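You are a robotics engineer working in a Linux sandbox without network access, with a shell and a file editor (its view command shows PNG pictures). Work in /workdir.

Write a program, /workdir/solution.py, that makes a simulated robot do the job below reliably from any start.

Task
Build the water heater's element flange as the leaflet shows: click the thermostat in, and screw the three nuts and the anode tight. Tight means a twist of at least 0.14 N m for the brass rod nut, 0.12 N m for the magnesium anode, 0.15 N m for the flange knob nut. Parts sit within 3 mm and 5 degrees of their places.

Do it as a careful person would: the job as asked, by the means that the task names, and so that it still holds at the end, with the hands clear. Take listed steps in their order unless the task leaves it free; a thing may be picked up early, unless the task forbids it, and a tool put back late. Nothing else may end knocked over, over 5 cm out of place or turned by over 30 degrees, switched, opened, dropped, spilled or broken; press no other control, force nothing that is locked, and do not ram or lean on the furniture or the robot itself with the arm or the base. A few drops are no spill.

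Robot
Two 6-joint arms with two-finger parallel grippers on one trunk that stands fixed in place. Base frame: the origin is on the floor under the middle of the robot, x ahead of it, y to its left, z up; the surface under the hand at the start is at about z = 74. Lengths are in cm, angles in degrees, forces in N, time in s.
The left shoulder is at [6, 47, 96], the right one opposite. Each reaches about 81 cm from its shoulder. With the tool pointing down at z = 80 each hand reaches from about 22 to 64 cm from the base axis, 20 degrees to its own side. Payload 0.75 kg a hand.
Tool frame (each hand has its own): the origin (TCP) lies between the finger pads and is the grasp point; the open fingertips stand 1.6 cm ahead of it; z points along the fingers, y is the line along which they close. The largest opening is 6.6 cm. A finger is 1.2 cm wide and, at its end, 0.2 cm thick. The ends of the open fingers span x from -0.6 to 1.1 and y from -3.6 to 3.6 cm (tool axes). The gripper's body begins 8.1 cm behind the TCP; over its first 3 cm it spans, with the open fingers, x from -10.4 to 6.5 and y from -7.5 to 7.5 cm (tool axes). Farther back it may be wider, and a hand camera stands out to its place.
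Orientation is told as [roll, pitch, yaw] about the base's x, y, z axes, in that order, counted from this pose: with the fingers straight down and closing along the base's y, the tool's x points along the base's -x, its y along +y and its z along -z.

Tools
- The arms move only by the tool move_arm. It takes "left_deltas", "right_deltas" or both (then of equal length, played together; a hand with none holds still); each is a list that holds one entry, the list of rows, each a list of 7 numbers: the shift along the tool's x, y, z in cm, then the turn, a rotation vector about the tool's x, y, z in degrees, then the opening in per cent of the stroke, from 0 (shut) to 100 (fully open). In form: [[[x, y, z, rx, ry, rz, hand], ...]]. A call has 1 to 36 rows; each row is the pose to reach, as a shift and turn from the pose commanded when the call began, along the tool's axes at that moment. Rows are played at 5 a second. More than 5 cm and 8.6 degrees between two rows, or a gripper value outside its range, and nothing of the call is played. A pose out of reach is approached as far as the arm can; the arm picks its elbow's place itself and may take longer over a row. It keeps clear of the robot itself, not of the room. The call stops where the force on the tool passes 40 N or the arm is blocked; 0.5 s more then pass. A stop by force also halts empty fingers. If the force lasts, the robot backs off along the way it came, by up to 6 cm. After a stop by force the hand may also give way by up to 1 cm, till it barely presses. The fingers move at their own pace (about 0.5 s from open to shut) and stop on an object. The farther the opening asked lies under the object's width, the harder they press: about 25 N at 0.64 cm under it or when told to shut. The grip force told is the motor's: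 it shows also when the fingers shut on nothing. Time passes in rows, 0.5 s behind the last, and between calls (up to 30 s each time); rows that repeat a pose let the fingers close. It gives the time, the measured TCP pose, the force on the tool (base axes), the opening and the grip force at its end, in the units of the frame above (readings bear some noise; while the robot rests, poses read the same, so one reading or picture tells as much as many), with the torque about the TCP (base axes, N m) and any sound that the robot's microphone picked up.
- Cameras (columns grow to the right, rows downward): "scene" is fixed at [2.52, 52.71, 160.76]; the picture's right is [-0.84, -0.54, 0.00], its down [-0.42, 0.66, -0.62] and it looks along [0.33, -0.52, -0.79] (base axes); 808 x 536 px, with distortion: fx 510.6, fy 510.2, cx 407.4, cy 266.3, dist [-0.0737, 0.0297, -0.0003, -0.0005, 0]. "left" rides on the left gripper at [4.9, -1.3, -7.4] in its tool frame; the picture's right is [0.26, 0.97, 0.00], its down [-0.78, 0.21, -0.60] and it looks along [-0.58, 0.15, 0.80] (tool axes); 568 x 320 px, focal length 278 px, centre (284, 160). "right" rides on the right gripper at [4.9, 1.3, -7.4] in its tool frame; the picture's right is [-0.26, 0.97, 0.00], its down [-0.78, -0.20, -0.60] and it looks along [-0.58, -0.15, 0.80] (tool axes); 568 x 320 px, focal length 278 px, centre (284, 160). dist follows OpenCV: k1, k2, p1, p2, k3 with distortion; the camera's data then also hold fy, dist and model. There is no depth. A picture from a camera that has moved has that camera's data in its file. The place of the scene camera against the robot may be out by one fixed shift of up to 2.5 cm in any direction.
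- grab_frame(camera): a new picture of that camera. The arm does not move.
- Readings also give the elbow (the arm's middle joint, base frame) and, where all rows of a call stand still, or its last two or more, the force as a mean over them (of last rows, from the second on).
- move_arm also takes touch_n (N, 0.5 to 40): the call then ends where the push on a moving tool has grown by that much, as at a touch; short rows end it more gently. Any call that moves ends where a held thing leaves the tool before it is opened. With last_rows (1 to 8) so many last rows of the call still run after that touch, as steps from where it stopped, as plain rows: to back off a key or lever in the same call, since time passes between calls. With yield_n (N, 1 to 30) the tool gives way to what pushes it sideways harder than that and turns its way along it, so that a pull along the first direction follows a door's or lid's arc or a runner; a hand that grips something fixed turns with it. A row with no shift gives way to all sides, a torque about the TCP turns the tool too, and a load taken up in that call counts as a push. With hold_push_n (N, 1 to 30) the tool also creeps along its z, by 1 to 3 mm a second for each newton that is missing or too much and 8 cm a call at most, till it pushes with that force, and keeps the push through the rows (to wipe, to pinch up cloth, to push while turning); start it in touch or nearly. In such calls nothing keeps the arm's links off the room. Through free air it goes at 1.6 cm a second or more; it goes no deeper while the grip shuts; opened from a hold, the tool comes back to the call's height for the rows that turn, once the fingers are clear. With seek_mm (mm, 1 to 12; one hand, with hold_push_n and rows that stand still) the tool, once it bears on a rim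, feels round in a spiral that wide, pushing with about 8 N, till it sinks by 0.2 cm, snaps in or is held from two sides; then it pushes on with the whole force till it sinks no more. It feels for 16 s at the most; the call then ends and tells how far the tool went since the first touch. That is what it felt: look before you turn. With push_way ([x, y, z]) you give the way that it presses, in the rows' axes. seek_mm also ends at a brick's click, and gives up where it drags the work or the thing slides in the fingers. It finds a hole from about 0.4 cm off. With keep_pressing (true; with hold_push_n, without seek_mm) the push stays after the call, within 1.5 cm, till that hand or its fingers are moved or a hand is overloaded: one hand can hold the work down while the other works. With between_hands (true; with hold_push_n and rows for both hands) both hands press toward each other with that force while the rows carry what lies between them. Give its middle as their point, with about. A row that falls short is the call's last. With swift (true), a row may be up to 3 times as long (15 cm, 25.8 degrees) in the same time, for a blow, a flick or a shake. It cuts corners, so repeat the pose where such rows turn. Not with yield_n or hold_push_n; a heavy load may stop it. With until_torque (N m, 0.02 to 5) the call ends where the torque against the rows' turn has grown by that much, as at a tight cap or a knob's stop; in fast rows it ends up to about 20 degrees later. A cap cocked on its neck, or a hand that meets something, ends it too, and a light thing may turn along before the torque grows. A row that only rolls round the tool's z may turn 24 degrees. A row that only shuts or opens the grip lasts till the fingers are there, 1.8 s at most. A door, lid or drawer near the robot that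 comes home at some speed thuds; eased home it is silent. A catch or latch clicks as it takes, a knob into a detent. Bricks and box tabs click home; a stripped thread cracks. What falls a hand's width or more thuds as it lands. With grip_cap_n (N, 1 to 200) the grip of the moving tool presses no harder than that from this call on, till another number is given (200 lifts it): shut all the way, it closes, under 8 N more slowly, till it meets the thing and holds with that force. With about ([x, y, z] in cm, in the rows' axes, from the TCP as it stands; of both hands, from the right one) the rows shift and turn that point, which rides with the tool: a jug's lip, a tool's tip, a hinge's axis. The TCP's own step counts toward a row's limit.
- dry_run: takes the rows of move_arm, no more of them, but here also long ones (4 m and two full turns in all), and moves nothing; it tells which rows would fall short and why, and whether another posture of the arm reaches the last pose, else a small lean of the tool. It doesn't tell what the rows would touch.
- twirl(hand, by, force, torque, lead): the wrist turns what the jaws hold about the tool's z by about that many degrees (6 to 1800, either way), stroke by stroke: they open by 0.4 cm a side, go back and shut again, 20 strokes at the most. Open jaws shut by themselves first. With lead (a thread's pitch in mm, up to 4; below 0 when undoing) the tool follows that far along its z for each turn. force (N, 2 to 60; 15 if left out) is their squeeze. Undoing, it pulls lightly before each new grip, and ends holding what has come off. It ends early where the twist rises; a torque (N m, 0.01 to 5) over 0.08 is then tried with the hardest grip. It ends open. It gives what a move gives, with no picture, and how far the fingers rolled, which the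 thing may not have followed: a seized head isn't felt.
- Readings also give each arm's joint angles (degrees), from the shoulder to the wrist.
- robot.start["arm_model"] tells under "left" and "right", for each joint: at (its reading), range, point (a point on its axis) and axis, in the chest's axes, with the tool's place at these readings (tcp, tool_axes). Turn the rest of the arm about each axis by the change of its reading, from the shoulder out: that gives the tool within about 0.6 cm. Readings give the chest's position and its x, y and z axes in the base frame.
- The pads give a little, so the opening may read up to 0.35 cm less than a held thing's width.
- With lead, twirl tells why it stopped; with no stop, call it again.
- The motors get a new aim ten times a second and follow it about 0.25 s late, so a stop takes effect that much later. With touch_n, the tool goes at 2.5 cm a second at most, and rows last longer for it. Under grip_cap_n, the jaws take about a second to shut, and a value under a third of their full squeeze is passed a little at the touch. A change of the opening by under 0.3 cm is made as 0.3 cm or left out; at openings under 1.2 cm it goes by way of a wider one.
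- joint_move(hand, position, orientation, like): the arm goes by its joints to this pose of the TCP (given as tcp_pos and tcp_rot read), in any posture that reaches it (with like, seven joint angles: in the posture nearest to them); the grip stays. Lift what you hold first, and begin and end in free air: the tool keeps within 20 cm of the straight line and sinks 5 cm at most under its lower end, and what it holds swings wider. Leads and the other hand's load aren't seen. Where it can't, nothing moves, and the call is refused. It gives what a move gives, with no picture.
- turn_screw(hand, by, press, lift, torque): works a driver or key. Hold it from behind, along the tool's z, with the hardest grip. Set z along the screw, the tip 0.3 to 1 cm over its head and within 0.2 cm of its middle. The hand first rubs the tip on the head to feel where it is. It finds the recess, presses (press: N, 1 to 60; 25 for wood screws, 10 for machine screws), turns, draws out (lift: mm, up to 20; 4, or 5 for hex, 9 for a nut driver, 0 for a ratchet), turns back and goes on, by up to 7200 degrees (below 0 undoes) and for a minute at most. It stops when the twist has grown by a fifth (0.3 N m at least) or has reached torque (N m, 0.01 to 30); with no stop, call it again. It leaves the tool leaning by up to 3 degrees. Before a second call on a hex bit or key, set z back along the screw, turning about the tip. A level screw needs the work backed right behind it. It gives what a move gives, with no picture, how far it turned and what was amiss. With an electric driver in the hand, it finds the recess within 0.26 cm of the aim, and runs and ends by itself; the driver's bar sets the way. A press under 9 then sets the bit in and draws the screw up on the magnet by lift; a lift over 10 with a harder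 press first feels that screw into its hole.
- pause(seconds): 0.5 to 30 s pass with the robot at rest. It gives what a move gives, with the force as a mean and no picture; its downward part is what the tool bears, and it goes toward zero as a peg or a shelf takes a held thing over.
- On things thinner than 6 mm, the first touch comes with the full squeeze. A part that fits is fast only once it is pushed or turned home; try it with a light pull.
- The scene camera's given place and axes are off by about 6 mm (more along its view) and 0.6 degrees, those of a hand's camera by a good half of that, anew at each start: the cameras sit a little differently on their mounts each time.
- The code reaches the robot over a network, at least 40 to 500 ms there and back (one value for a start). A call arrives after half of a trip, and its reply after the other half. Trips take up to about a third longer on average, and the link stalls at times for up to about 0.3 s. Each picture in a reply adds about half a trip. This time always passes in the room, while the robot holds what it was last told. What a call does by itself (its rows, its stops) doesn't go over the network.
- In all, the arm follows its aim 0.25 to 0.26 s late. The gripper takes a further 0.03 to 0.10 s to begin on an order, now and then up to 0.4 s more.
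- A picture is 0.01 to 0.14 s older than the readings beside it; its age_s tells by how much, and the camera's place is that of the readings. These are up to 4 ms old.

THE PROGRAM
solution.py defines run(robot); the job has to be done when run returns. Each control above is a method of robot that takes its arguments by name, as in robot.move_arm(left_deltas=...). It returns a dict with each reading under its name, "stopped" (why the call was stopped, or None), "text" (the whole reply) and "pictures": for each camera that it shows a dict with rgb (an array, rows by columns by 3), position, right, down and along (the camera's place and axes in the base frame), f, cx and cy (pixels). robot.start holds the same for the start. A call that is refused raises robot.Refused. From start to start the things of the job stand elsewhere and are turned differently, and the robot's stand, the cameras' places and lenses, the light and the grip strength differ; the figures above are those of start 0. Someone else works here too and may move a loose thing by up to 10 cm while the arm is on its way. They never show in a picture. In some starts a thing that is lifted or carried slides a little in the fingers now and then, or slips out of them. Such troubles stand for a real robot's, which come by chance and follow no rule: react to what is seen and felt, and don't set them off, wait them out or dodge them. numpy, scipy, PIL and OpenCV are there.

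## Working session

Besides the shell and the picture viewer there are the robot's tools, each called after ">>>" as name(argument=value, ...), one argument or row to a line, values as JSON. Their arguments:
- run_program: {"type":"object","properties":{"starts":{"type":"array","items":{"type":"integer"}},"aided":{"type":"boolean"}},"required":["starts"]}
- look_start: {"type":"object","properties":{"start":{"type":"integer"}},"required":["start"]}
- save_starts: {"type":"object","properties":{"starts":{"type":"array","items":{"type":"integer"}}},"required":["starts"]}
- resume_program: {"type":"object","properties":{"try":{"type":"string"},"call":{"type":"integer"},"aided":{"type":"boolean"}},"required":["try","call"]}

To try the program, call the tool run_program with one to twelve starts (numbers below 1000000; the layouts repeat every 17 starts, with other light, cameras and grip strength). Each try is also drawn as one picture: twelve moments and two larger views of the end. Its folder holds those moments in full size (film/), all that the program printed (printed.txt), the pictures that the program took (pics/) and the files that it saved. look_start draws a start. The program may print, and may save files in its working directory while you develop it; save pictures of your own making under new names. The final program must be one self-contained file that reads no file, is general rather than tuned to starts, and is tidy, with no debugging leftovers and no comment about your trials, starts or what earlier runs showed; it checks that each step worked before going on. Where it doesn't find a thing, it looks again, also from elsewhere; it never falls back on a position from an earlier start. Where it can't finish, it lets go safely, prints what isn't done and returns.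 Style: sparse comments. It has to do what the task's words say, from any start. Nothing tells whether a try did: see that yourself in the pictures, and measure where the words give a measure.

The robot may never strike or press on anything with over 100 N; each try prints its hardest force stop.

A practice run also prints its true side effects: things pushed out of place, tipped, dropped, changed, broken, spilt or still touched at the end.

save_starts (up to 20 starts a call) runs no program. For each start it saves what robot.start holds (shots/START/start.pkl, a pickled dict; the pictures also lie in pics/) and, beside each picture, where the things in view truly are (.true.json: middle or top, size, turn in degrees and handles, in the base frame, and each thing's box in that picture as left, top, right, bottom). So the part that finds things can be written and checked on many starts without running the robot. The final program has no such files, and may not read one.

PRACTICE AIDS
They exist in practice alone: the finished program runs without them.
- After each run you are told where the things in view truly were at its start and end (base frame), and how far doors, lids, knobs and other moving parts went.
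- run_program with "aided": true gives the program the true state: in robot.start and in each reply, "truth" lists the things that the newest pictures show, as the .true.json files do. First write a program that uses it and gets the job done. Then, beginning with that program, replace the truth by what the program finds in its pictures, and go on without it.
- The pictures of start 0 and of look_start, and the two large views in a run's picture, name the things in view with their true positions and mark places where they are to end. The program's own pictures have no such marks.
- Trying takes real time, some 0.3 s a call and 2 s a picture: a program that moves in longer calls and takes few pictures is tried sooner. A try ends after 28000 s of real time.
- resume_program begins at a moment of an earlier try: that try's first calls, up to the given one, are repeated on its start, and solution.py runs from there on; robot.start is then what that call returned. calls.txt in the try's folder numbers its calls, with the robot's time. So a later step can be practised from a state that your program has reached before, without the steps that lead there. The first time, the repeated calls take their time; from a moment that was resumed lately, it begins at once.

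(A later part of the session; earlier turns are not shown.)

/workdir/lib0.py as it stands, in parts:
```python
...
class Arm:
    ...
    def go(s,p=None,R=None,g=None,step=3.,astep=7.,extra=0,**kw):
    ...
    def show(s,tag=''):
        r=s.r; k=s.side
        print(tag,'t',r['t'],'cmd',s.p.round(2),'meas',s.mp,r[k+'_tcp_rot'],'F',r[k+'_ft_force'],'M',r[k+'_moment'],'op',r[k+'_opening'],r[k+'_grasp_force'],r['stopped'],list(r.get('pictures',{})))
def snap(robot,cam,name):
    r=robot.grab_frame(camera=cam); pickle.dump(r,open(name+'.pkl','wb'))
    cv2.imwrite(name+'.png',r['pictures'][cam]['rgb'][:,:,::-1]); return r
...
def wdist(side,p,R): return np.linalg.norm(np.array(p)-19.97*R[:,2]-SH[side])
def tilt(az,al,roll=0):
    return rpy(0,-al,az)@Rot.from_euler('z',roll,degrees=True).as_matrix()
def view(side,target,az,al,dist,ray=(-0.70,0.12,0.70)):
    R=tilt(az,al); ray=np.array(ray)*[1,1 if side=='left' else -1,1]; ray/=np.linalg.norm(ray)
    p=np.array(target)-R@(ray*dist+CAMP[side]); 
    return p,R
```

View /workdir/tmp/a.png

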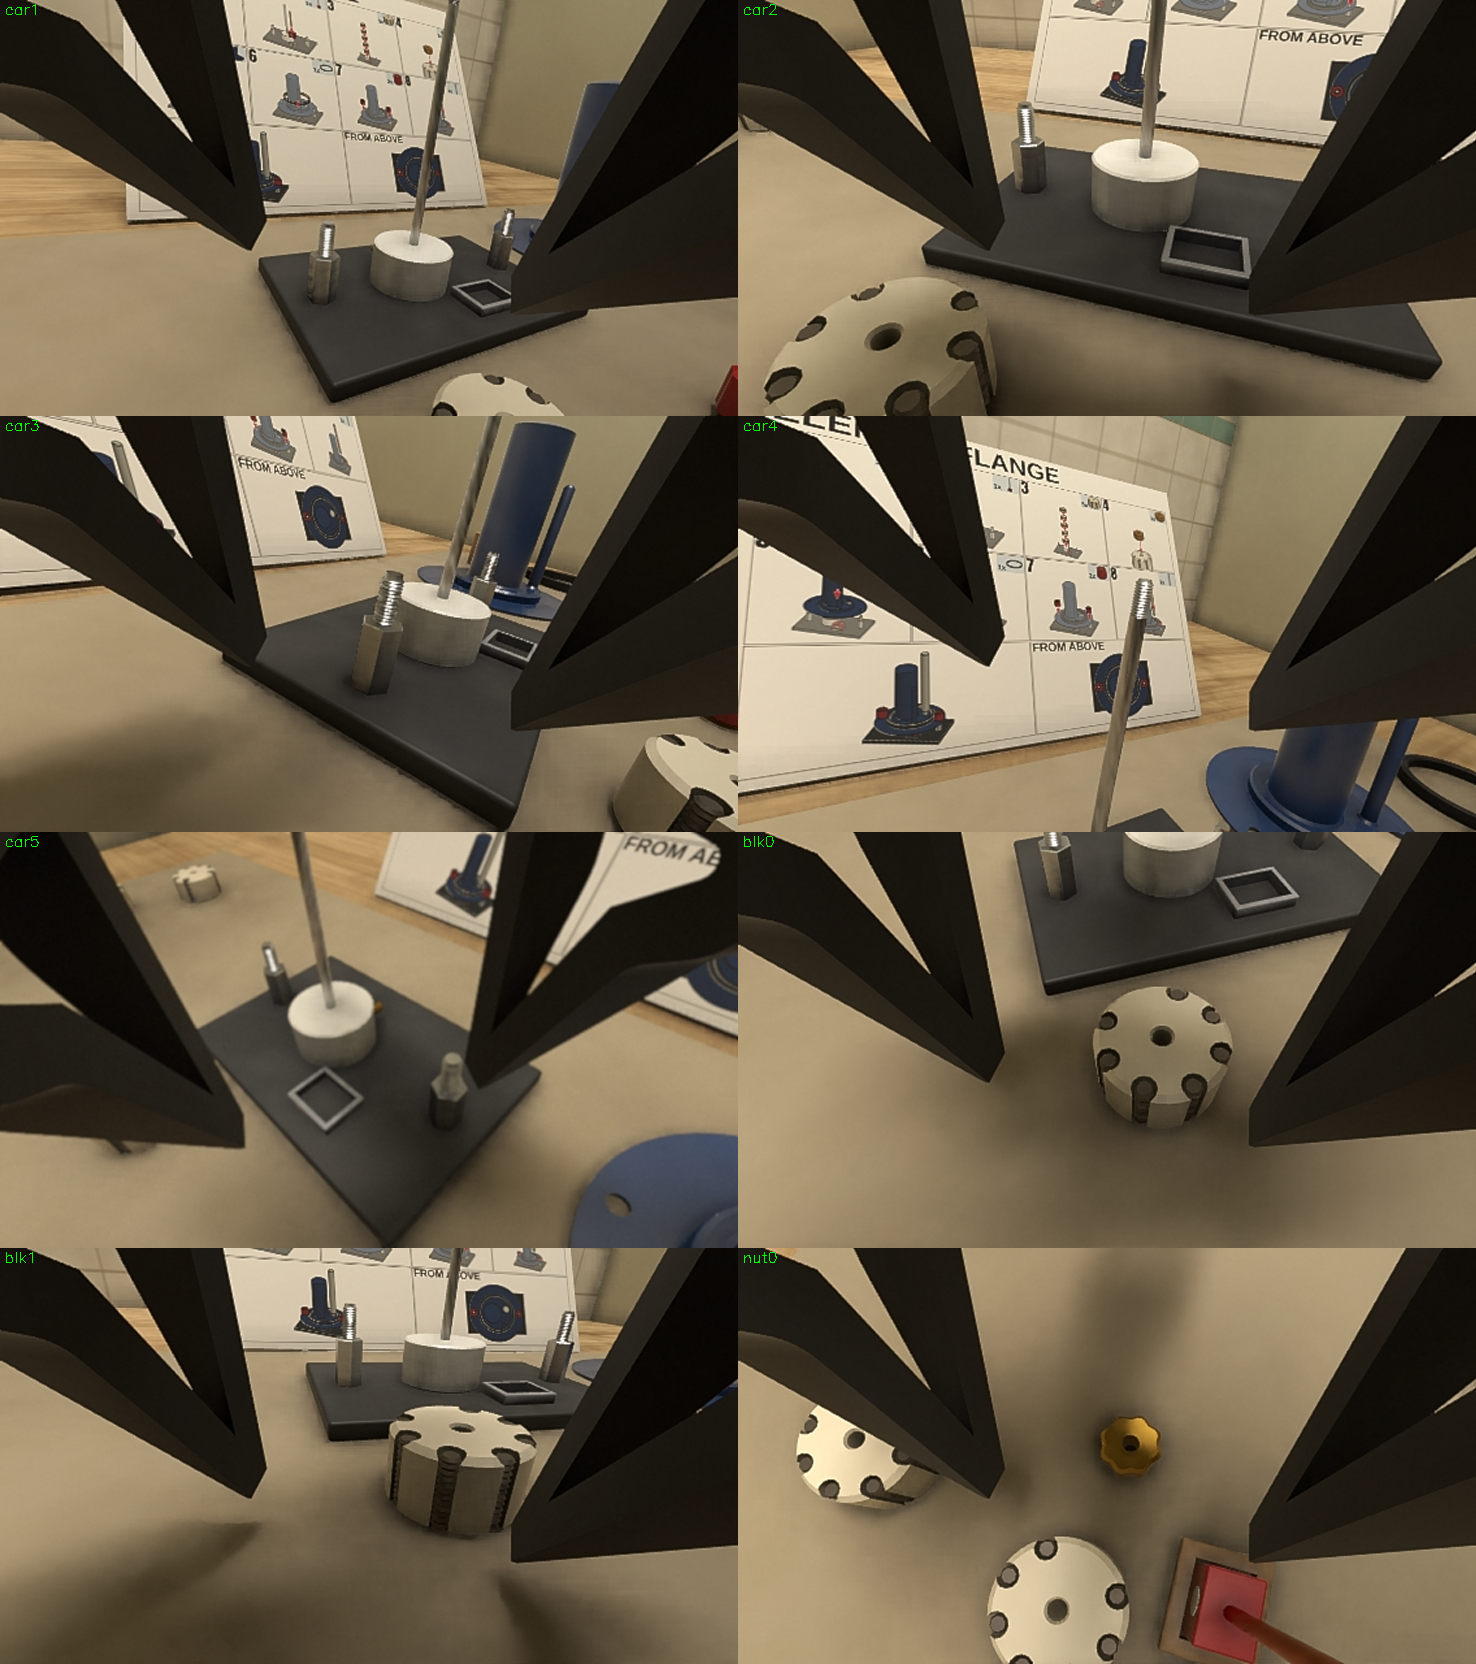

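View /workdir/tmp/b.png

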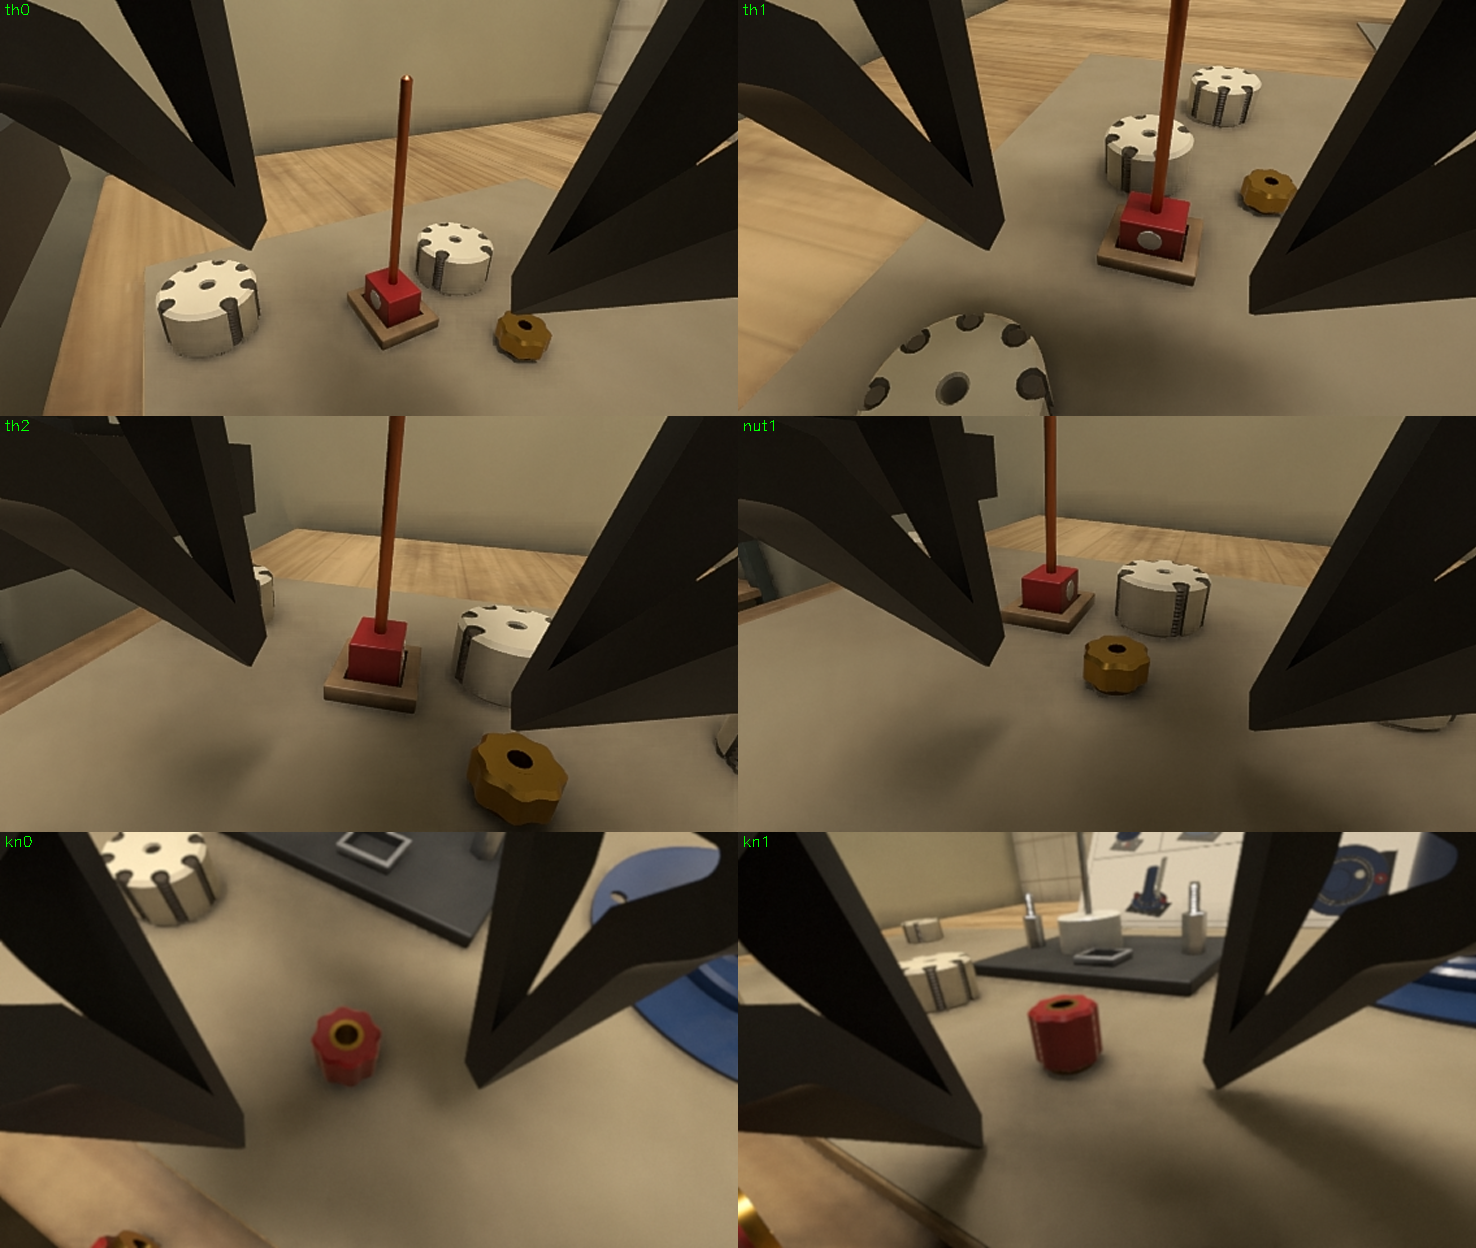

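View /workdir/tmp/c.png

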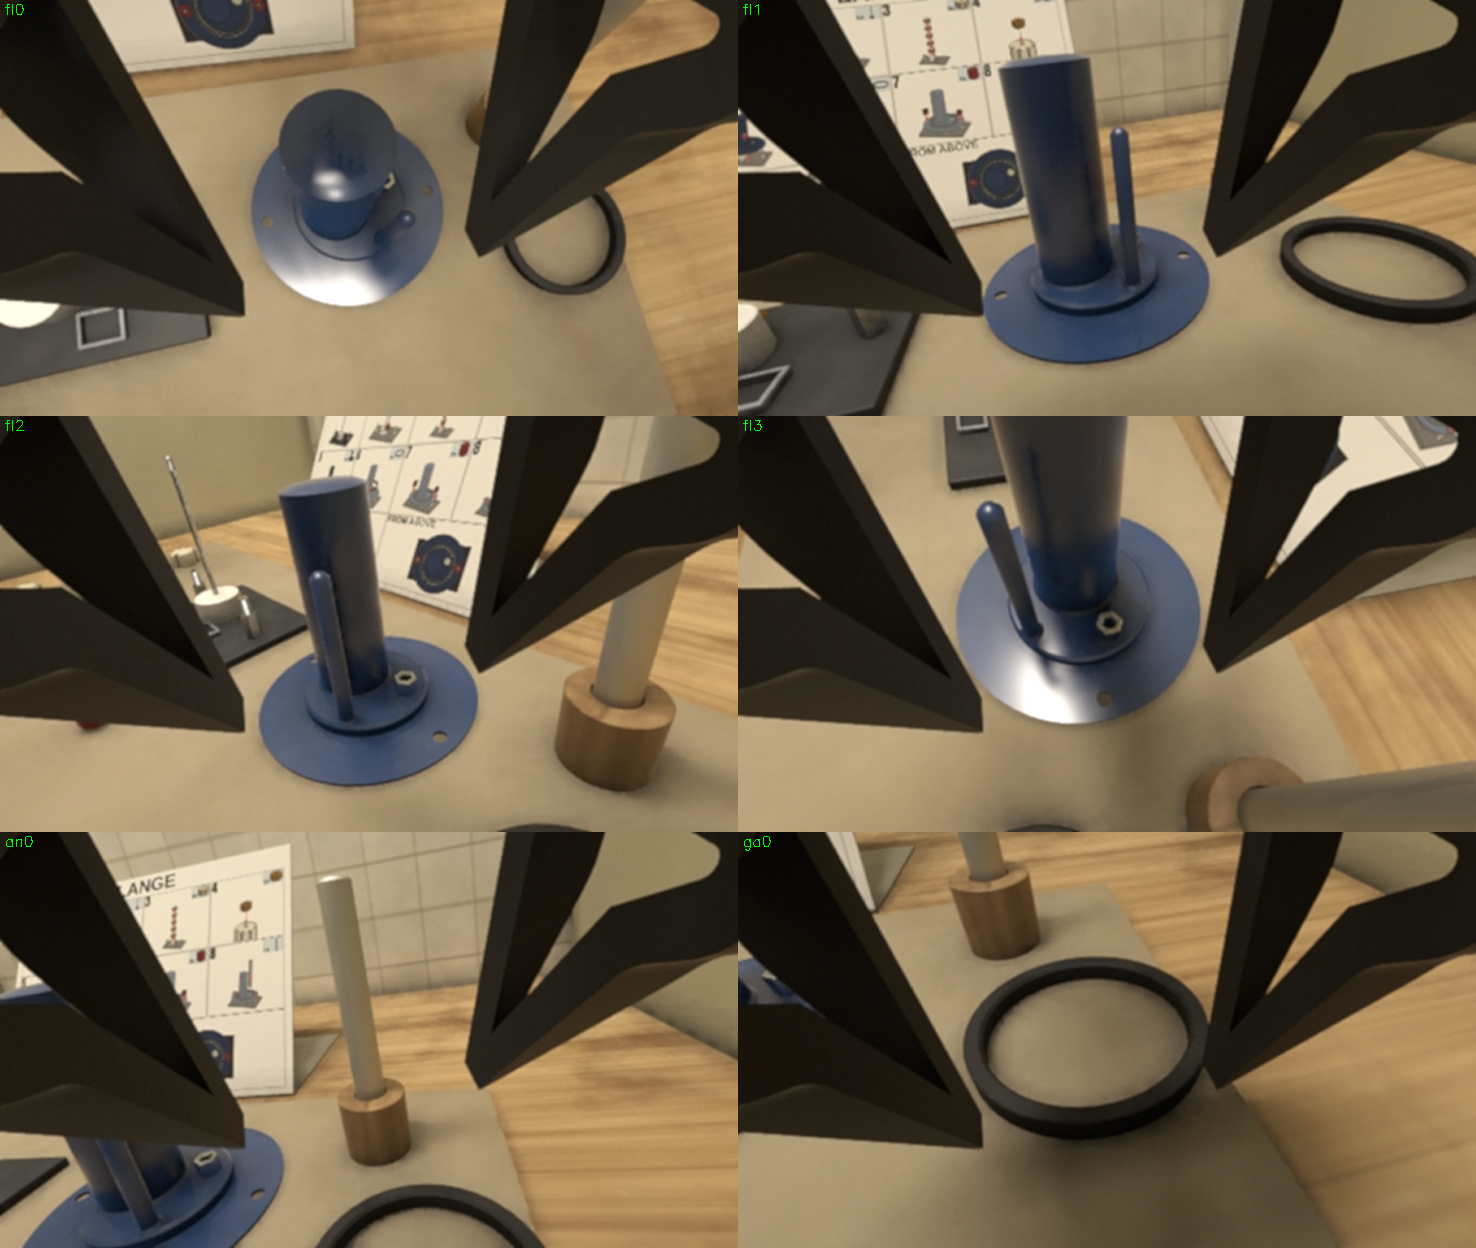

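```bash
cd /workdir; cat > kin.py <<'EOF'
import numpy as np
from scipy.spatial.transform import Rotation as Rot
R0=np.diag([-1.,1.,-1.])
def rpy(r,p,y): return Rot.from_euler('xyz',[r,p,y],degrees=True).as_matrix()@R0
def Rz(a): c,s=np.cos(np.radians(a)),np.sin(np.radians(a)); return np.array([[c,-s,0],[s,c,0],[0,0,1.]])
def Ry(a): c,s=np.cos(np.radians(a)),np.sin(np.radians(a)); return np.array([[c,0,s],[0,1.,0],[-s,0,c]])
SH={'left':np.array([6,47,96.]),'right':np.array([6,-47,96.])}
SG={'left':-1,'right':1}
def fk(side,q,full=False):
    s=SG[side]; A=Rz(s*q[0]); B=A@Ry(q[1]); e=SH[side]+B@[6,0,30.]; C=B@Ry(q[2]); w=e+C@[0,0,30.]
    D=C@Rz(s*q[3]); E=D@Ry(q[4]); F=E@Rz(s*q[5]); p=w+F[:,2]*19.97
    if not full: return p,F
    ax=[s*A[:,2],A[:,1],A[:,1],s*C[:,2],D[:,1],s*F[:,2]]; pt=[SH[side],SH[side],e,w,w,w]
    J=np.array([np.r_[np.cross(a,p-o),a] for a,o in zip(ax,pt)]).T
    return p,F,J
def ik(side,p,R):
    s=SG[side]; w=np.array(p)-19.97*R[:,2]-SH[side]; az=np.degrees(np.arctan2(w[1],w[0])); r=np.hypot(w[0],w[1]); d=np.linalg.norm(w)
    a=np.hypot(6,30); off=np.degrees(np.arctan2(6,30))
    bend=np.degrees(np.arccos(np.clip((d*d-a*a-900)/(2*a*30),-1,1)))
    up=np.degrees(np.arctan2(r,w[2]))-np.degrees(np.arctan2(30*np.sin(np.radians(bend)),a+30*np.cos(np.radians(bend))))
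    q1,q2=up-off,bend+off
    M=(Rz(az)@Ry(q1+q2)).T@R
    e=Rot.from_matrix(M).as_euler('ZYZ',degrees=True)
    return np.array([s*az,q1,q2,s*e[0],e[1],s*e[2]])
if __name__=='__main__':
    import pickle
    for st in (0,1,5):
      d=pickle.load(open(f'shots/{st}/start.pkl','rb'))
      for side in SH:
        q=np.array(d['arm_model'][side]['at'])[[0,1,3,4,5,6]]
        p,R=fk(side,q); print(p.round(2),d[side+'_tcp_pos'],Rot.from_matrix(R@R0).as_euler('xyz',degrees=True).round(2),d[side+'_tcp_rot'],q,ik(side,d[side+'_tcp_pos'],rpy(*d[side+'_tcp_rot'])).round(2))
EOF
python3 kin.py
cat > exp1.py <<'EOF'
def run(robot):
    L=Arm(robot,'left'); log=[]
    def rec(tag,r):
        log.append((tag,L.p.copy(),L.R.copy(),{k:v for k,v in r.items() if k not in('pictures','truth','text')}))
    p0=np.array([47,9,96.]); R=tilt(-45,45)
    r=robot.joint_move(hand='left',position=[40,15,100],orientation=[0,-45,-45]); print(r['text'])
    L.p=np.array([40,15,100.]); L.R=R; rec('j',r)
    print(robot.dry_run(left_deltas=[[[0,0,1,0,0,0,100],[0,0,40,0,0,0,100]]]))
    rec('0',L.go(p0,R))
    for name,ax in [('z',[0,0,1]),('r',[.707,-.707,0]),('t',[.707,.707,0])]:
        for s in [1]*10+[-1]*20+[1]*10:
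            rec(name,L.go(L.p+np.array(ax)*0.2*s))
    for k in range(4): rec('p',robot.pause(seconds=2))
    rng=np.random.default_rng(0)
    for k in range(60):
        sc=[0.3,1,2][k%3]
        rec('rand',L.go(p0+rng.normal(size=3)*sc,R@Rot.from_rotvec(rng.normal(size=3)*sc*2,degrees=True).as_matrix()))
    for k in range(40):
        p=np.array([rng.uniform(28,50),rng.uniform(8,40),rng.uniform(97,102)]); Rk=tilt(rng.uniform(-70,0),rng.uniform(10,55))
        if 28<wdist('left',p,Rk)<58: rec('far',L.go(p,Rk))
    pickle.dump(log,open('log.pkl','wb'))
EOF
cat lib0.py exp1.py > solution.py
```

```text
[32.62 13.5  99.22] [32.6, 13.54, 99.2] [ 0.63  0.67 -0.2 ] [0.6, 0.6, -0.2] [51.47 14.71 83.55  0.13 82.65 51.25] [51.47 14.58 83.77  0.09 82.49 51.26]
[ 31.1  -16.71 105.6 ] [31.07, -16.73, 105.6] [-0.65  0.66  0.26] [-0.6, 0.6, 0.2] [5.030e+01 7.100e+00 8.187e+01 9.000e-02 9.195e+01 5.004e+01] [5.033e+01 6.980e+00 8.202e+01 8.000e-02 9.184e+01 5.013e+01]
[44.6  32.19 99.47] [44.54, 32.2, 99.48] [ 0.26  0.94 -0.15] [0.3, 0.9, -0.1] [20.94 11.89 87.09  0.09 81.99 20.77] [2.099e+01 1.175e+01 8.726e+01 4.000e-02 8.193e+01 2.088e+01]
[ 28.45  -4.83 104.49] [28.43, -4.86, 104.5] [-0.78  0.49  0.34] [-0.8, 0.4, 0.3] [6.195e+01 2.556e+01 5.681e+01 6.000e-02 9.855e+01 6.162e+01] [ 6.199e+01  2.545e+01  5.696e+01 -3.000e-02  9.848e+01  6.168e+01]
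[ 36.05  21.12 106.02] [36.02, 21.15, 106.02] [ 0.6   0.72 -0.21] [0.6, 0.7, -0.2] [4.073e+01 7.770e+00 8.018e+01 1.000e-02 9.299e+01 4.052e+01] [40.73  7.68 80.3  -0.   92.94 40.53]
[ 33.98  -9.39 101.01] [33.99, -9.41, 101.03] [-0.77  0.63  0.27] [-0.8, 0.6, 0.2] [5.334e+01 2.295e+01 6.764e+01 4.000e-02 9.040e+01 5.307e+01] [53.33 22.93 67.63 -0.   90.44 53.12]
```

>>> run_program(
  starts=[0],
)

```text
start 0: the program ran to its end; ended at 248 s after 221 calls; force stops 0; side effects: none; picture: runs/005_start0/film.png
truly, at the start (base frame, cm): ceramic element block middle [56.4, 29.4, 76.2], turned 129.0 degrees; ceramic element block middle [23.7, 3.9, 76.2], turned -37.0 degrees; ceramic element block middle [28.7, 36.1, 76.2], turned -136.0 degrees; ceramic element block middle [53.0, 20.3, 76.2], turned 147.0 degrees; ceramic element block middle [46.0, 40.2, 76.2], turned 49.0 degrees; sheathed flange middle [45.5, -19.0, 82.7], turned -90.0 degrees; flange gasket middle [32.8, -39.6, 75.5], turned -108.0 degrees; stem thermostat middle [34.5, 36.5, 81.1], turned -90.0 degrees; brass rod nut middle [45.9, 28.6, 75.6], turned 14.0 degrees; flange knob nut middle [24.8, -14.8, 76.1], turned 125.0 degrees; flange knob nut middle [32.5, -25.7, 76.1], turned -97.0 degrees; magnesium anode middle [50.5, -33.5, 84.2], turned -90.0 degrees; element carrier middle [43.5, 2.5, 83.8], turned -90.0 degrees; heater flange work board middle [40.5, 2.5, 76.7], turned -90.0 degrees
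truly, at the end (base frame, cm): ceramic element block middle [56.4, 29.4, 76.2], turned 129.0 degrees; ceramic element block middle [23.7, 3.9, 76.2], turned -37.0 degrees; ceramic element block middle [28.7, 36.1, 76.2], turned -136.0 degrees; ceramic element block middle [53.0, 20.3, 76.2], turned 147.0 degrees; ceramic element block middle [46.0, 40.2, 76.2], turned 49.0 degrees; sheathed flange middle [45.5, -19.0, 82.7], turned -90.0 degrees; flange gasket middle [32.8, -39.6, 75.5], turned -108.0 degrees; stem thermostat middle [34.5, 36.5, 81.1], turned -90.0 degrees; brass rod nut middle [45.9, 28.6, 75.6], turned 14.0 degrees; flange knob nut middle [24.8, -14.8, 76.1], turned 125.0 degrees; flange knob nut middle [32.5, -25.7, 76.1], turned -97.0 degrees; magnesium anode middle [50.5, -33.5, 84.2], turned -90.0 degrees; element carrier middle [43.5, 2.5, 83.8], turned -90.0 degrees; heater flange work board middle [40.5, 2.5, 76.7], turned -90.0 degrees
t: 2.0
left_tcp_pos: [39.88, 14.87, 98.78]
left_tcp_rot: [0.1, -43.2, -45.4]
left_ft_force: [2.9, -4.3, 0.0]
left_moment: [0.17, 0.06, -0.02]
left_opening: 6.59
left_grasp_force: 0.0
left_joint angles: [42.7, -0.2, 0.0, 115.3, 4.7, 21.9, -6.4]
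left_elbow: [10.3, 43.0, 126.02]
right_tcp_pos: [31.05, -16.7, 105.61]
right_tcp_rot: [-0.6, 0.7, 0.2]
right_ft_force: [-0.5, -0.9, -0.5]
right_moment: [-0.03, -0.02, 0.02]
right_opening: 6.59
right_grasp_force: 0.1
right_joint angles: [50.3, 7.1, 0.0, 81.8, 0.2, 92.0, 50.0]
right_elbow: [12.09, -39.59, 125.0]
chest position: [0.0, 0.01, 96.01]
chest axes: [[1.0, 0.0, 0.0], [0.0, 1.0, 0.0], [0.0, 0.0, 1.0]]
{'stopped': None, 'text': 'left hand would fall short: row 2 (row 2: joint 2 at its end (1 is at the shoulder); short by 4.6 cm and 0.0 degrees; no clear posture reaches the last pose from here)', 'left hand would fall short': 'row 2 (row 2: joint 2 at its end (1 is at the shoulder); short by 4.6 cm and 0.0 degrees; no clear posture reaches the last pose from here)', 'pictures': {}}
```

```bash
cd /workdir; sed -i 's/B@\[6,0,30.\]/B@[5.955,0,30.]/; s/np.hypot(6,30)/np.hypot(5.955,30)/; s/np.arctan2(6,30)/np.arctan2(5.955,30)/' kin.py; cat > an1.py <<'EOF'
from kin import *
import pickle
np.set_printoptions(precision=2,suppress=True,linewidth=200)
log=pickle.load(open('runs/005_start0/log.pkl','rb'))
for i,(tag,p,R,r) in enumerate(log):
    qc=ik('left',p,R); qm=ik('left',r['left_tcp_pos'],rpy(*r['left_tcp_rot'])); qr=np.array(r['left_joint angles'])[[0,1,3,4,5,6]]
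    J=fk('left',qm,True)[2]; tau=J.T@np.r_[np.array(r['left_ft_force'])/100,r['left_moment']]
    if tag in 'jz0' and i%2==0 or tag=='t' and i%3==0 or tag=='p' or tag=='far': print(tag,p,np.array(r['left_tcp_pos'])-p,'e',qm-qc,'tau',tau, qr if tag=='far' else '')
EOF
python3 an1.py
```

```text
j [ 40.  15. 100.] [-0.12 -0.13 -1.22] e [ 0.24  1.42 -0.06 -0.21  0.44  0.03] tau [ 0.55  0.3  -1.22  0.02 -0.56 -0.07] 
z [47.   9.  96.2] [-0.66  0.28 -1.07] e [ 0.25  0.02  1.57  0.05 -0.28 -0.14] tau [ 0.37 -0.45  0.76  0.09  0.41  0.05] 
z [47.   9.  96.6] [-0.5   0.15 -1.03] e [ 0.23  0.32  1.02  0.01 -0.03 -0.1 ] tau [0.17 0.37 1.22 0.04 0.51 0.04] 
z [47.  9. 97.] [-0.5   0.17 -1.38] e [ 0.2   0.63  1.12  0.15 -0.14 -0.2 ] tau [0.57 0.38 1.64 0.06 0.72 0.  ] 
z [47.   9.  97.4] [-0.51  0.15 -1.72] e [ 0.2   0.96  1.17  0.31 -0.21 -0.43] tau [ 0.03  1.2   1.48 -0.04  0.53 -0.03] 
z [47.   9.  97.8] [-0.45  0.28 -2.07] e [ 0.06  1.23  1.28  0.33 -0.19 -0.5 ] tau [ 0.44  1.39  1.26  0.02  0.38 -0.02] 
z [47.   9.  97.8] [-0.35  0.22 -1.79] e [ 0.02  1.18  0.81  0.31  0.22 -0.48] tau [0.02 1.03 0.79 0.01 0.29 0.02] 
z [47.   9.  97.4] [-0.28  0.15 -1.25] e [ 0.06  0.86  0.39  0.04  0.56 -0.11] tau [-0.25  0.09  0.44 -0.1   0.3  -0.04] 
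z [47.  9. 97.] [-0.1   0.01 -0.68] e [ 0.03  0.62 -0.04  0.11  0.43 -0.24] tau [-0.08 -1.36 -1.48 -0.02 -0.51 -0.02] 
z [47.   9.  96.6] [-0.13  0.01 -0.53] e [ 0.06  0.43  0.05  0.11  0.33 -0.22] tau [ 0.2  -1.01 -0.69  0.03 -0.15 -0.  ] 
z [47.   9.  96.2] [-0.17  0.08 -0.45] e [ 0.07  0.21  0.26 -0.16  0.22  0.03] tau [ 0.5  -0.71 -0.73  0.03 -0.19 -0.05] 
z [47.   9.  95.8] [-0.17  0.05 -0.5 ] e [ 0.07  0.29  0.24  0.06  0.17 -0.25] tau [ 0.17 -1.23 -0.93  0.01 -0.22 -0.02] 
z [47.   9.  95.4] [-0.19  0.08 -0.41] e [ 0.05  0.17  0.25  0.05  0.29 -0.24] tau [-0.2  -1.53 -1.16 -0.06 -0.32 -0.05] 
z [47.  9. 95.] [-0.17  0.09 -0.52] e [ 0.03  0.3   0.23  0.1   0.28 -0.31] tau [-0.49 -0.8  -0.65 -0.08 -0.16 -0.03] 
z [47.   9.  94.6] [-0.1   0.02 -0.35] e [ 0.02  0.32 -0.17  0.07  0.66 -0.2 ] tau [-0.29 -0.9  -0.85  0.05 -0.26  0.06] 
z [47.   9.  94.2] [-0.18  0.03 -0.44] e [ 0.08  0.29  0.06  0.    0.45 -0.1 ] tau [ 0.33 -0.79 -0.61  0.01 -0.13 -0.03] 
z [47.   9.  94.2] [-0.19  0.09 -0.6 ] e [ 0.06  0.34  0.39  0.02 -0.03 -0.07] tau [-0.2  -0.48 -0.41 -0.05 -0.25 -0.03] 
z [47.   9.  94.6] [-0.34  0.2  -1.18] e [ 0.02  0.69  0.73  0.57  0.01 -0.72] tau [ 0.14 -0.18  0.56  0.03  0.23  0.03] 
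z [47.  9. 95.] [-0.39  0.28 -1.68] e [-0.01  1.07  0.95  0.58 -0.09 -0.77] tau [0.55 0.78 0.9  0.05 0.29 0.  ] 
z [47.   9.  95.4] [-0.42  0.3  -2.  ] e [ 0.06  1.35  0.98  0.05 -0.03 -0.24] tau [-0.16  1.67  1.55 -0.09  0.49 -0.05] 
z [47.   9.  95.8] [-0.46  0.35 -2.34] e [ 0.    1.59  1.18  0.46 -0.15 -0.68] tau [-0.18  1.55  1.12 -0.03  0.3   0.01] 
t [47.42  9.42 96.  ] [-0.38  0.04 -0.78] e [ 0.24  0.36  0.53 -0.1   0.21  0.  ] tau [ 0.3   0.22  1.56 -0.03  0.71 -0.03] 
t [47.85  9.85 96.  ] [-0.31  0.07 -0.79] e [ 0.13  0.4   0.54  0.15  0.08 -0.32] tau [-0.04  0.06  0.82 -0.11  0.34 -0.07] 
t [48.27 10.27 96.  ] [-0.37  0.05 -0.8 ] e [ 0.21  0.34  0.64 -0.02  0.02 -0.11] tau [ 0.38 -0.05  0.9  -0.05  0.4  -0.05] 
t [48.13 10.13 96.  ] [-0.08  0.33 -0.97] e [-0.28  0.6   0.51  0.56  0.15 -0.8 ] tau [-0.36 -0.2   0.31 -0.02  0.17  0.03] 
t [47.71  9.71 96.  ] [-0.07  0.3  -1.  ] e [-0.27  0.69  0.39  0.51  0.27 -0.73] tau [-0.11 -0.19  0.2   0.01  0.21  0.03] 
t [47.28  9.28 96.  ] [ 0.02  0.25 -0.95] e [-0.24  0.78  0.18  0.25  0.26 -0.45] tau [-0.2  -0.96 -0.96  0.01 -0.34  0.01] 
t [46.86  8.86 96.  ] [ 0.02  0.26 -1.  ] e [-0.26  0.83  0.16  0.32  0.33 -0.52] tau [-0.05 -0.38 -0.32  0.05 -0.08  0.05] 
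t [46.43  8.43 96.  ] [ 0.04  0.27 -1.04] e [-0.28  0.87  0.18  0.44  0.26 -0.64] tau [-0.49 -0.64 -1.06 -0.04 -0.38  0.01] 
t [46.01  8.01 96.  ] [ 0.03  0.29 -1.09] e [-0.3   0.9   0.2   0.53  0.31 -0.73] tau [-0.14 -0.47 -0.81  0.02 -0.3   0.02] 
t [45.59  7.59 96.  ] [-0.02  0.24 -1.11] e [-0.2   0.91  0.23  0.31  0.27 -0.51] tau [-0.43 -0.09 -0.14 -0.02 -0.05  0.03] 
t [46.01  8.01 96.  ] [-0.23  0.06 -1.12] e [ 0.12  0.88  0.3   0.    0.23 -0.15] tau [ 0.64 -0.03  0.01  0.03  0.07 -0.04] 
t [46.43  8.43 96.  ] [-0.35 -0.05 -1.11] e [ 0.3   0.85  0.32 -0.14  0.23  0.11] tau [ 0.04 -0.16 -0.04 -0.06 -0.   -0.06] 
t [46.86  8.86 96.  ] [-0.29  0.06 -1.14] e [ 0.13  0.79  0.52  0.23  0.   -0.38] tau [ 0.4   0.37  0.14  0.01 -0.01 -0.03] 
p [47.  9. 96.] [-0.28  0.08 -1.11] e [ 0.1   0.76  0.51  0.25  0.05 -0.43] tau [-0.16 -0.29 -0.48 -0.06 -0.29 -0.03] 
p [47.  9. 96.] [-0.28  0.09 -1.11] e [ 0.09  0.75  0.53  0.28  0.04 -0.46] tau [ 0.1  -0.1  -0.33 -0.02 -0.21 -0.03] 
p [47.  9. 96.] [-0.28  0.11 -1.11] e [ 0.1   0.74  0.48 -0.01  0.18 -0.11] tau [ 0.48 -0.11 -0.22 -0.   -0.15 -0.05] 
p [47.  9. 96.] [-0.29  0.12 -1.11] e [ 0.1   0.72  0.52 -0.    0.17 -0.11] tau [ 0.08  0.15 -0.21  0.   -0.16 -0.01] 
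far [49.46 11.44 99.26] [-0.34  0.11 -0.85] e [ 0.18  0.07  1.3  -0.15 -0.42 -0.01] tau [ 0.1   0.33  1.71  0.06  1.25 -0.  ] [39.  27.9 66.9  1.2 65.8 -3.9]
far [ 44.47  28.6  100.63] [ 0.09 -0.07 -1.09] e [ 0.3   1.46 -0.08 -0.64 -0.04  0.63] tau [-0.23  0.03 -1.51  0.09 -1.02 -0.01] [ 17.3   3.7 101.5  21.1  59.8 -54.9]
far [39.44 21.66 97.2 ] [ 0.02  0.24 -0.69] e [-0.56  0.88 -0.22 -1.9   0.81  0.63] tau [-0.64  0.62 -0.98  0.16 -0.56  0.02] [ 25.7  -5.  130.3  72.6  25.3 -92. ]
far [ 31.58  35.27 101.11] [-0.02  0.01 -0.74] e [-0.06  0.93  0.54  0.18 -0.39 -0.6 ] tau [-0.08  0.53  0.05  0.01 -0.39  0.04] [ 14.8 -30.7 134.6  18.1  50.7 -36.4]
far [ 46.13  29.78 101.18] [-0.33  0.4  -0.88] e [-0.52  0.21  0.93  1.11  0.13 -1.27] tau [-0.36  0.38  1.36  0.03  0.71  0.04] [ 25.4  -6.5 117.6 -10.9  30.   15.9]
far [48.09 34.33 97.9 ] [-0.5   0.13 -0.83] e [ 0.15 -0.06  1.59 -0.31 -0.73  0.41] tau [ 0.39  0.19  1.49  0.09  0.86 -0.05] [16.8  8.1 98.   0.  60.8 -0.8]
far [37.37 20.7  98.01] [-0.39  0.19 -1.25] e [ 0.1   0.7   1.4   0.13 -0.73 -0.08] tau [-0.21  0.22 -0.5  -0.06 -0.56  0.01] [ 44.5   5.  102.9 -10.1  62.9  43.6]
far [ 28.11  18.33 101.95] [ 0.01  0.07 -0.54] e [ 0.01  0.75 -0.18 -0.3   0.82 -0.21] tau [ 0.33  0.07 -1.41  0.01 -0.68 -0.03] [ 53.  -23.  133.8  -3.3  23.2   3.6]
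far [41.89 19.4  99.64] [-0.39  0.17 -0.75] e [ 0.18  0.11  0.94 -0.39 -0.19  0.21] tau [ 0.31 -0.07  1.24 -0.19  0.55 -0.07] [ 30.5  -2.3 117.8  36.7  27.9 -50.9]
far [40.88 31.45 99.6 ] [-0.2  -0.11 -1.3 ] e [ 0.19  1.45  0.59  0.21 -0.21 -0.18] tau [-0.17  0.8   1.02 -0.11  0.24  0.  ] [ 20.8  -6.2 114.7   8.5  51.6 -21.1]
far [ 42.77  25.   101.21] [-0.45  0.31 -0.82] e [-0.17  0.15  0.92  0.26  0.49 -0.36] tau [-0.38 -0.1   1.09 -0.14  0.8   0.01] [ 29.1  -4.3 111.    5.3  43.7  -9.8]
far [ 33.68  13.   100.56] [-0.19  0.19 -0.75] e [-0.02  0.43  0.54  0.54  0.04 -0.54] tau [-0.47 -0.18  1.21  0.21  0.74  0.01] [ 64.7   1.8 108.9 -41.2  51.9  74.3]
far [36.11 26.42 99.82] [ 0.19 -0.22 -0.44] e [-0.01  1.22 -0.61  0.22  0.2  -0.37] tau [ 0.43  0.04 -1.56 -0.14 -1.13 -0.05] [ 43.5  -9.5 117.7 -21.1  52.8  48.7]
far [ 31.63  36.06 101.47] [-0.13 -0.04 -0.89] e [ 0.28  1.    0.75 -0.16 -0.45  0.28] tau [ 0.07  0.55  0.55 -0.12 -0.1  -0.04] [ 12.5 -21.3 123.9  16.2  68.2 -58.7]
far [ 42.    33.24 100.03] [-0.5   0.16 -0.59] e [-0.21  0.17  0.81  0.34  0.51 -0.32] tau [0.24 0.62 1.77 0.04 1.05 0.03] [ 15.6  -1.2 105.4  11.2  66.1 -44.7]
far [39.13 34.1  98.09] [-0.02  0.   -0.76] e [ 0.3   1.16 -0.12 -0.83  0.01  0.7 ] tau [-0.1   0.24 -1.13  0.2  -0.64 -0.03] [  5.6  -8.3 123.1  36.8  53.5 -78.4]
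far [ 32.22  10.16 100.87] [-0.21  0.31 -0.87] e [-0.07  0.15  1.25  0.26 -0.51 -0.39] tau [-0.55  0.5   1.54  0.13  0.77  0.04] [ 63.8   7.   97.  -24.3  60.9  59.7]
far [34.47 16.87 98.8 ] [-0.05  0.1  -0.98] e [ 0.    1.13  0.24 -0.05  0.14  0.26] tau [ 0.3  -0.03 -1.8  -0.12 -0.96 -0.01] [ 52.6  -4.2 117.1 -20.3  38.8  35.7]
far [ 35.82  28.4  100.38] [ 0.22 -0.03 -0.4 ] e [-0.14  1.04 -0.41 -0.04  0.2  -0.07] tau [ 0.38 -0.21 -1.48  0.15 -0.95  0.01] [ 32.2 -15.6 122.4  -0.9  46.6   1.8]
far [41.73 26.94 98.7 ] [-0.73  0.06 -0.59] e [ 0.49 -0.29  1.04 -0.79  0.35  0.98] tau [ 0.05 -0.02  1.24 -0.19  0.79 -0.05] [ 22.7  -6.4 119.3  23.2  39.1 -40.6]
far [41.47 27.55 98.91] [-0.06  0.1  -0.81] e [-0.24  0.89 -0.07 -2.42  0.88  1.81] tau [-0.1   0.12 -1.22  0.02 -0.43 -0.  ] [ 27.4 -12.5 135.5  30.3   5.1 -32.5]
far [33.76  8.39 99.42] [ 0.15  0.59 -0.67] e [-0.77  0.09  0.73  2.15  0.42 -2.64] tau [ 0.16 -0.06  0.98 -0.07  0.34 -0.04] [ 52.   -0.9 121.4  29.6   8.  -32.5]
far [ 47.75  38.74 100.02] [-0.42 -0.23 -0.71] e [ 0.54  0.1   0.87 -0.6  -0.4   0.79] tau [ 0.34 -0.07  1.14 -0.12  0.53  0.02] [  0.6  -6.4 123.   49.3  32.1 -68.7]
far [ 42.35  15.95 101.67] [-0.44 -0.07 -1.08] e [ 0.64  0.57  0.93 -1.27 -0.24  1.66] tau [-0.36  0.37  1.47 -0.01  0.66  0.03] [ 41.6  -0.2 111.6  -4.1  25.1   5.5]
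far [39.02 13.87 98.48] [-0.08  0.3  -0.67] e [-0.09  0.21  0.9  -0.27 -0.37 -0.06] tau [-0.52  0.3   1.5  -0.21  0.89 -0.02] [47.1 12.2 91.3 -5.7 61.6 19.1]
far [ 28.3   21.88 100.81] [-0.1  -0.15 -0.67] e [ 0.19  1.13 -0.03  0.25  0.13  0.25] tau [ 0.11 -0.19 -1.55 -0.1  -0.81 -0.  ] [ 55.3 -15.7 121.2 -13.7  54.7  34.3]
far [ 43.78  23.5  102.  ] [-0.59  0.3  -0.92] e [ 0.23 -0.14  1.38  0.06  0.2   0.39] tau [-0.17  0.26  0.92  0.12  0.5   0.03] [ 39.7  -6.3 118.9 -37.5  29.3  50.9]
far [33.71 12.87 98.  ] [-0.2   0.59 -0.69] e [-0.3  -0.16  1.25  0.21 -0.17 -0.41] tau [-0.03  0.15  1.45  0.02  0.73 -0.04] [ 54.2  -0.9 114.2 -13.4  36.2  23.1]
far [ 32.28  32.96 101.34] [ 0.06 -0.22 -0.04] e [ 0.86  0.5  -0.47 -1.03  0.05  1.54] tau [ 0.15  0.04 -0.9   0.13 -0.65 -0.05] [ 18.4 -28.3 131.8  20.1  49.4 -38.9]
far [41.08 31.12 97.74] [-0.59 -0.1  -0.51] e [ 0.4  -0.07  0.62 -0.93  0.41  1.  ] tau [ 0.31  0.29  1.2  -0.23  0.61 -0.03] [ 12.  -10.3 129.1  46.2  35.8 -70.8]
far [40.5  36.8  99.24] [-0.54  0.02 -0.87] e [-0.07  0.15  1.38  0.5  -0.33 -0.47] tau [ 0.19  0.63  0.91  0.02  0.21 -0.  ] [  9.6 -10.5 119.7  16.   52.6 -39.6]
far [33.09 28.82 98.32] [-0.07  0.13 -0.35] e [-0.15  0.39  0.18  0.16  0.14 -0.09] tau [ 0.34 -0.44 -1.32  0.08 -0.67  0.04] [ 40.6 -15.5 124.8 -13.9  53.   37.6]
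far [ 42.81  26.18 100.14] [-0.45  0.29 -0.52] e [ 0.09 -0.18  1.08 -0.19  0.13 -0.16] tau [ 0.18  0.46  1.29  0.15  0.59 -0.03] [ 33.2   2.7 100.7  -8.8  61.9  28.6]
far [31.3  11.9  97.38] [-0.23  0.7  -0.82] e [-0.28 -0.1   1.55  0.05 -0.2  -0.01] tau [-0.06 -0.08  0.97  0.06  0.79  0.03] [ 57.3   6.  102.5  -8.6  57.2  28.6]
```

```bash
cd /workdir
cat > exp1.py <<'EOF'
def run(robot):
    L=Arm(robot,'left'); Rr=Arm(robot,'right')
    Rr.go([30,-28,106]); L.go([32,8,98],tilt(0,0))
    p,R=view('right',[32,8,104.5],80,50,27,ray=(-0.72,0.12,0.66)); print(p,wdist('right',p,R))
    Rr.go(p,R); Rr.show()
    for k,yaw in enumerate([0,-45,-90,-135,-180]):
        L.go([32,8,98],tilt(yaw,0)); L.show(); r=snap(robot,'right',f'g{k}')
        pickle.dump(L.r,open(f'gl{k}.pkl','wb'))
    L.go([32,8,98],tilt(-90,0),g=40,extra=3)
    p,R=view('right',[32,8,101],80,50,17,ray=(-0.72,0.12,0.66)); Rr.go(p,R)
    for k,yaw in enumerate([-90,0,-180]):
        L.go([32,8,98],tilt(yaw,0)); L.show(); r=snap(robot,'right',f'g{k+5}')
        pickle.dump(L.r,open(f'gl{k+5}.pkl','wb'))
    Rr.go([30,-28,106],tilt(0,0)); L.go([28,18,84],tilt(0,0))
    for g in (100,75,50,25,0):
        L.go(g=g,extra=5); L.show(); snap(robot,'left',f'f{g}')
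EOF
cat lib0.py exp1.py > solution.py
```

```text
(no output)
```

>>> run_program(
  starts=[0],
  aided=true,
)

```text
start 0: the program ran to its end; ended at 54 s after 33 calls; force stops 0; side effects: none; picture: runs/006_start0/film.png
truly, at the start (base frame, cm): ceramic element block middle [56.4, 29.4, 76.2], turned 129.0 degrees; ceramic element block middle [23.7, 3.9, 76.2], turned -37.0 degrees; ceramic element block middle [28.7, 36.1, 76.2], turned -136.0 degrees; ceramic element block middle [53.0, 20.3, 76.2], turned 147.0 degrees; ceramic element block middle [46.0, 40.2, 76.2], turned 49.0 degrees; sheathed flange middle [45.5, -19.0, 82.7], turned -90.0 degrees; flange gasket middle [32.8, -39.6, 75.5], turned -108.0 degrees; stem thermostat middle [34.5, 36.5, 81.1], turned -90.0 degrees; brass rod nut middle [45.9, 28.6, 75.6], turned 14.0 degrees; flange knob nut middle [24.8, -14.8, 76.1], turned 125.0 degrees; flange knob nut middle [32.5, -25.7, 76.1], turned -97.0 degrees; magnesium anode middle [50.5, -33.5, 84.2], turned -90.0 degrees; element carrier middle [43.5, 2.5, 83.8], turned -90.0 degrees; heater flange work board middle [40.5, 2.5, 76.7], turned -90.0 degrees
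truly, at the end (base frame, cm): ceramic element block middle [56.4, 29.4, 76.2], turned 129.0 degrees; ceramic element block middle [23.7, 3.9, 76.2], turned -37.0 degrees; ceramic element block middle [28.7, 36.1, 76.2], turned -136.0 degrees; ceramic element block middle [53.0, 20.3, 76.2], turned 147.0 degrees; ceramic element block middle [46.0, 40.2, 76.2], turned 49.0 degrees; sheathed flange middle [45.5, -19.0, 82.7], turned -90.0 degrees; flange gasket middle [32.8, -39.6, 75.5], turned -108.0 degrees; stem thermostat middle [34.5, 36.5, 81.1], turned -90.0 degrees; brass rod nut middle [45.9, 28.6, 75.6], turned 14.0 degrees; flange knob nut middle [24.8, -14.8, 76.1], turned 125.0 degrees; flange knob nut middle [32.5, -25.7, 76.1], turned -97.0 degrees; magnesium anode middle [50.5, -33.5, 84.2], turned -90.0 degrees; heater flange work board middle [40.5, 2.5, 76.7], turned -90.0 degrees; element carrier middle [43.5, 2.5, 83.8], turned -90.0 degrees
[ 26.9553178   -9.13582066 100.00392728] 33.73762337205564
 t 6.1 cmd [ 26.96  -9.14 100.  ] meas [ 26.99  -9.1  100.51] [-0.6, -50.5, 80.3] F [0.8, -0.2, 1.3] M [-0.06, -0.03, 0.01] op 6.59 0.1 None []
 t 7.0 cmd [32.  8. 98.] meas [31.89  8.17 98.1 ] [-0.3, 0.0, 0.1] F [-2.7, 4.4, -1.1] M [-0.08, -0.05, -0.01] op 6.59 0.1 None []
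 t 9.3 cmd [32.  8. 98.] meas [31.97  8.12 98.2 ] [0.1, -0.2, -44.7] F [-2.1, 5.2, -0.8] M [-0.07, -0.1, 0.01] op 6.59 0.0 None []
 t 11.7 cmd [32.  8. 98.] meas [31.97  8.1  98.21] [0.2, -0.1, -89.7] F [-0.6, 0.4, 0.6] M [0.1, 0.05, 0.0] op 6.59 0.2 None []
 t 14.1 cmd [32.  8. 98.] meas [32.02  8.02 98.16] [0.2, 0.0, -134.6] F [-3.6, 5.0, -1.1] M [-0.05, -0.04, 0.0] op 6.59 0.0 None []
 t 16.5 cmd [32.  8. 98.] meas [32.04  7.98 98.15] [0.2, 0.2, -179.6] F [1.3, -0.8, 1.1] M [0.07, 0.02, 0.0] op 6.59 0.1 None []
 t 23.1 cmd [32.  8. 98.] meas [32.11  8.07 98.1 ] [0.4, 0.0, -90.1] F [0.3, 1.1, -0.2] M [-0.16, 0.01, -0.01] op 2.59 0.1 None []
 t 26.7 cmd [32.  8. 98.] meas [31.96  8.09 98.17] [0.2, 0.0, -0.1] F [-3.8, 5.6, -1.9] M [-0.09, -0.02, -0.02] op 2.59 0.1 None []
 t 32.9 cmd [32.  8. 98.] meas [32.12  8.12 98.07] [-0.2, 0.1, -179.8] F [-0.2, 0.6, 1.3] M [-0.01, 0.03, -0.01] op 2.59 0.1 None []
 t 44.6 cmd [28. 18. 84.] meas [27.88 17.9  83.81] [0.5, 0.1, -0.3] F [1.9, -3.9, -1.5] M [0.11, 0.09, -0.05] op 6.59 0.2 None []
 t 46.8 cmd [28. 18. 84.] meas [27.88 17.92 83.82] [0.5, 0.1, -0.2] F [2.0, -3.1, -1.6] M [0.09, 0.07, -0.07] op 4.99 0.1 None []
 t 49.2 cmd [28. 18. 84.] meas [27.87 17.94 83.82] [0.4, 0.1, -0.3] F [1.1, -3.1, -0.4] M [0.11, 0.07, -0.03] op 3.3 0.2 None []
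 t 51.5 cmd [28. 18. 84.] meas [27.86 17.95 83.82] [0.4, 0.1, -0.2] F [2.2, -3.6, -0.8] M [0.09, 0.04, -0.03] op 1.7 0.1 None []
 t 53.7 cmd [28. 18. 84.] meas [27.87 17.97 83.81] [0.4, 0.1, -0.3] F [0.7, -2.4, -1.3] M [0.15, 0.07, -0.06] op 0.0 19.7 None []
```

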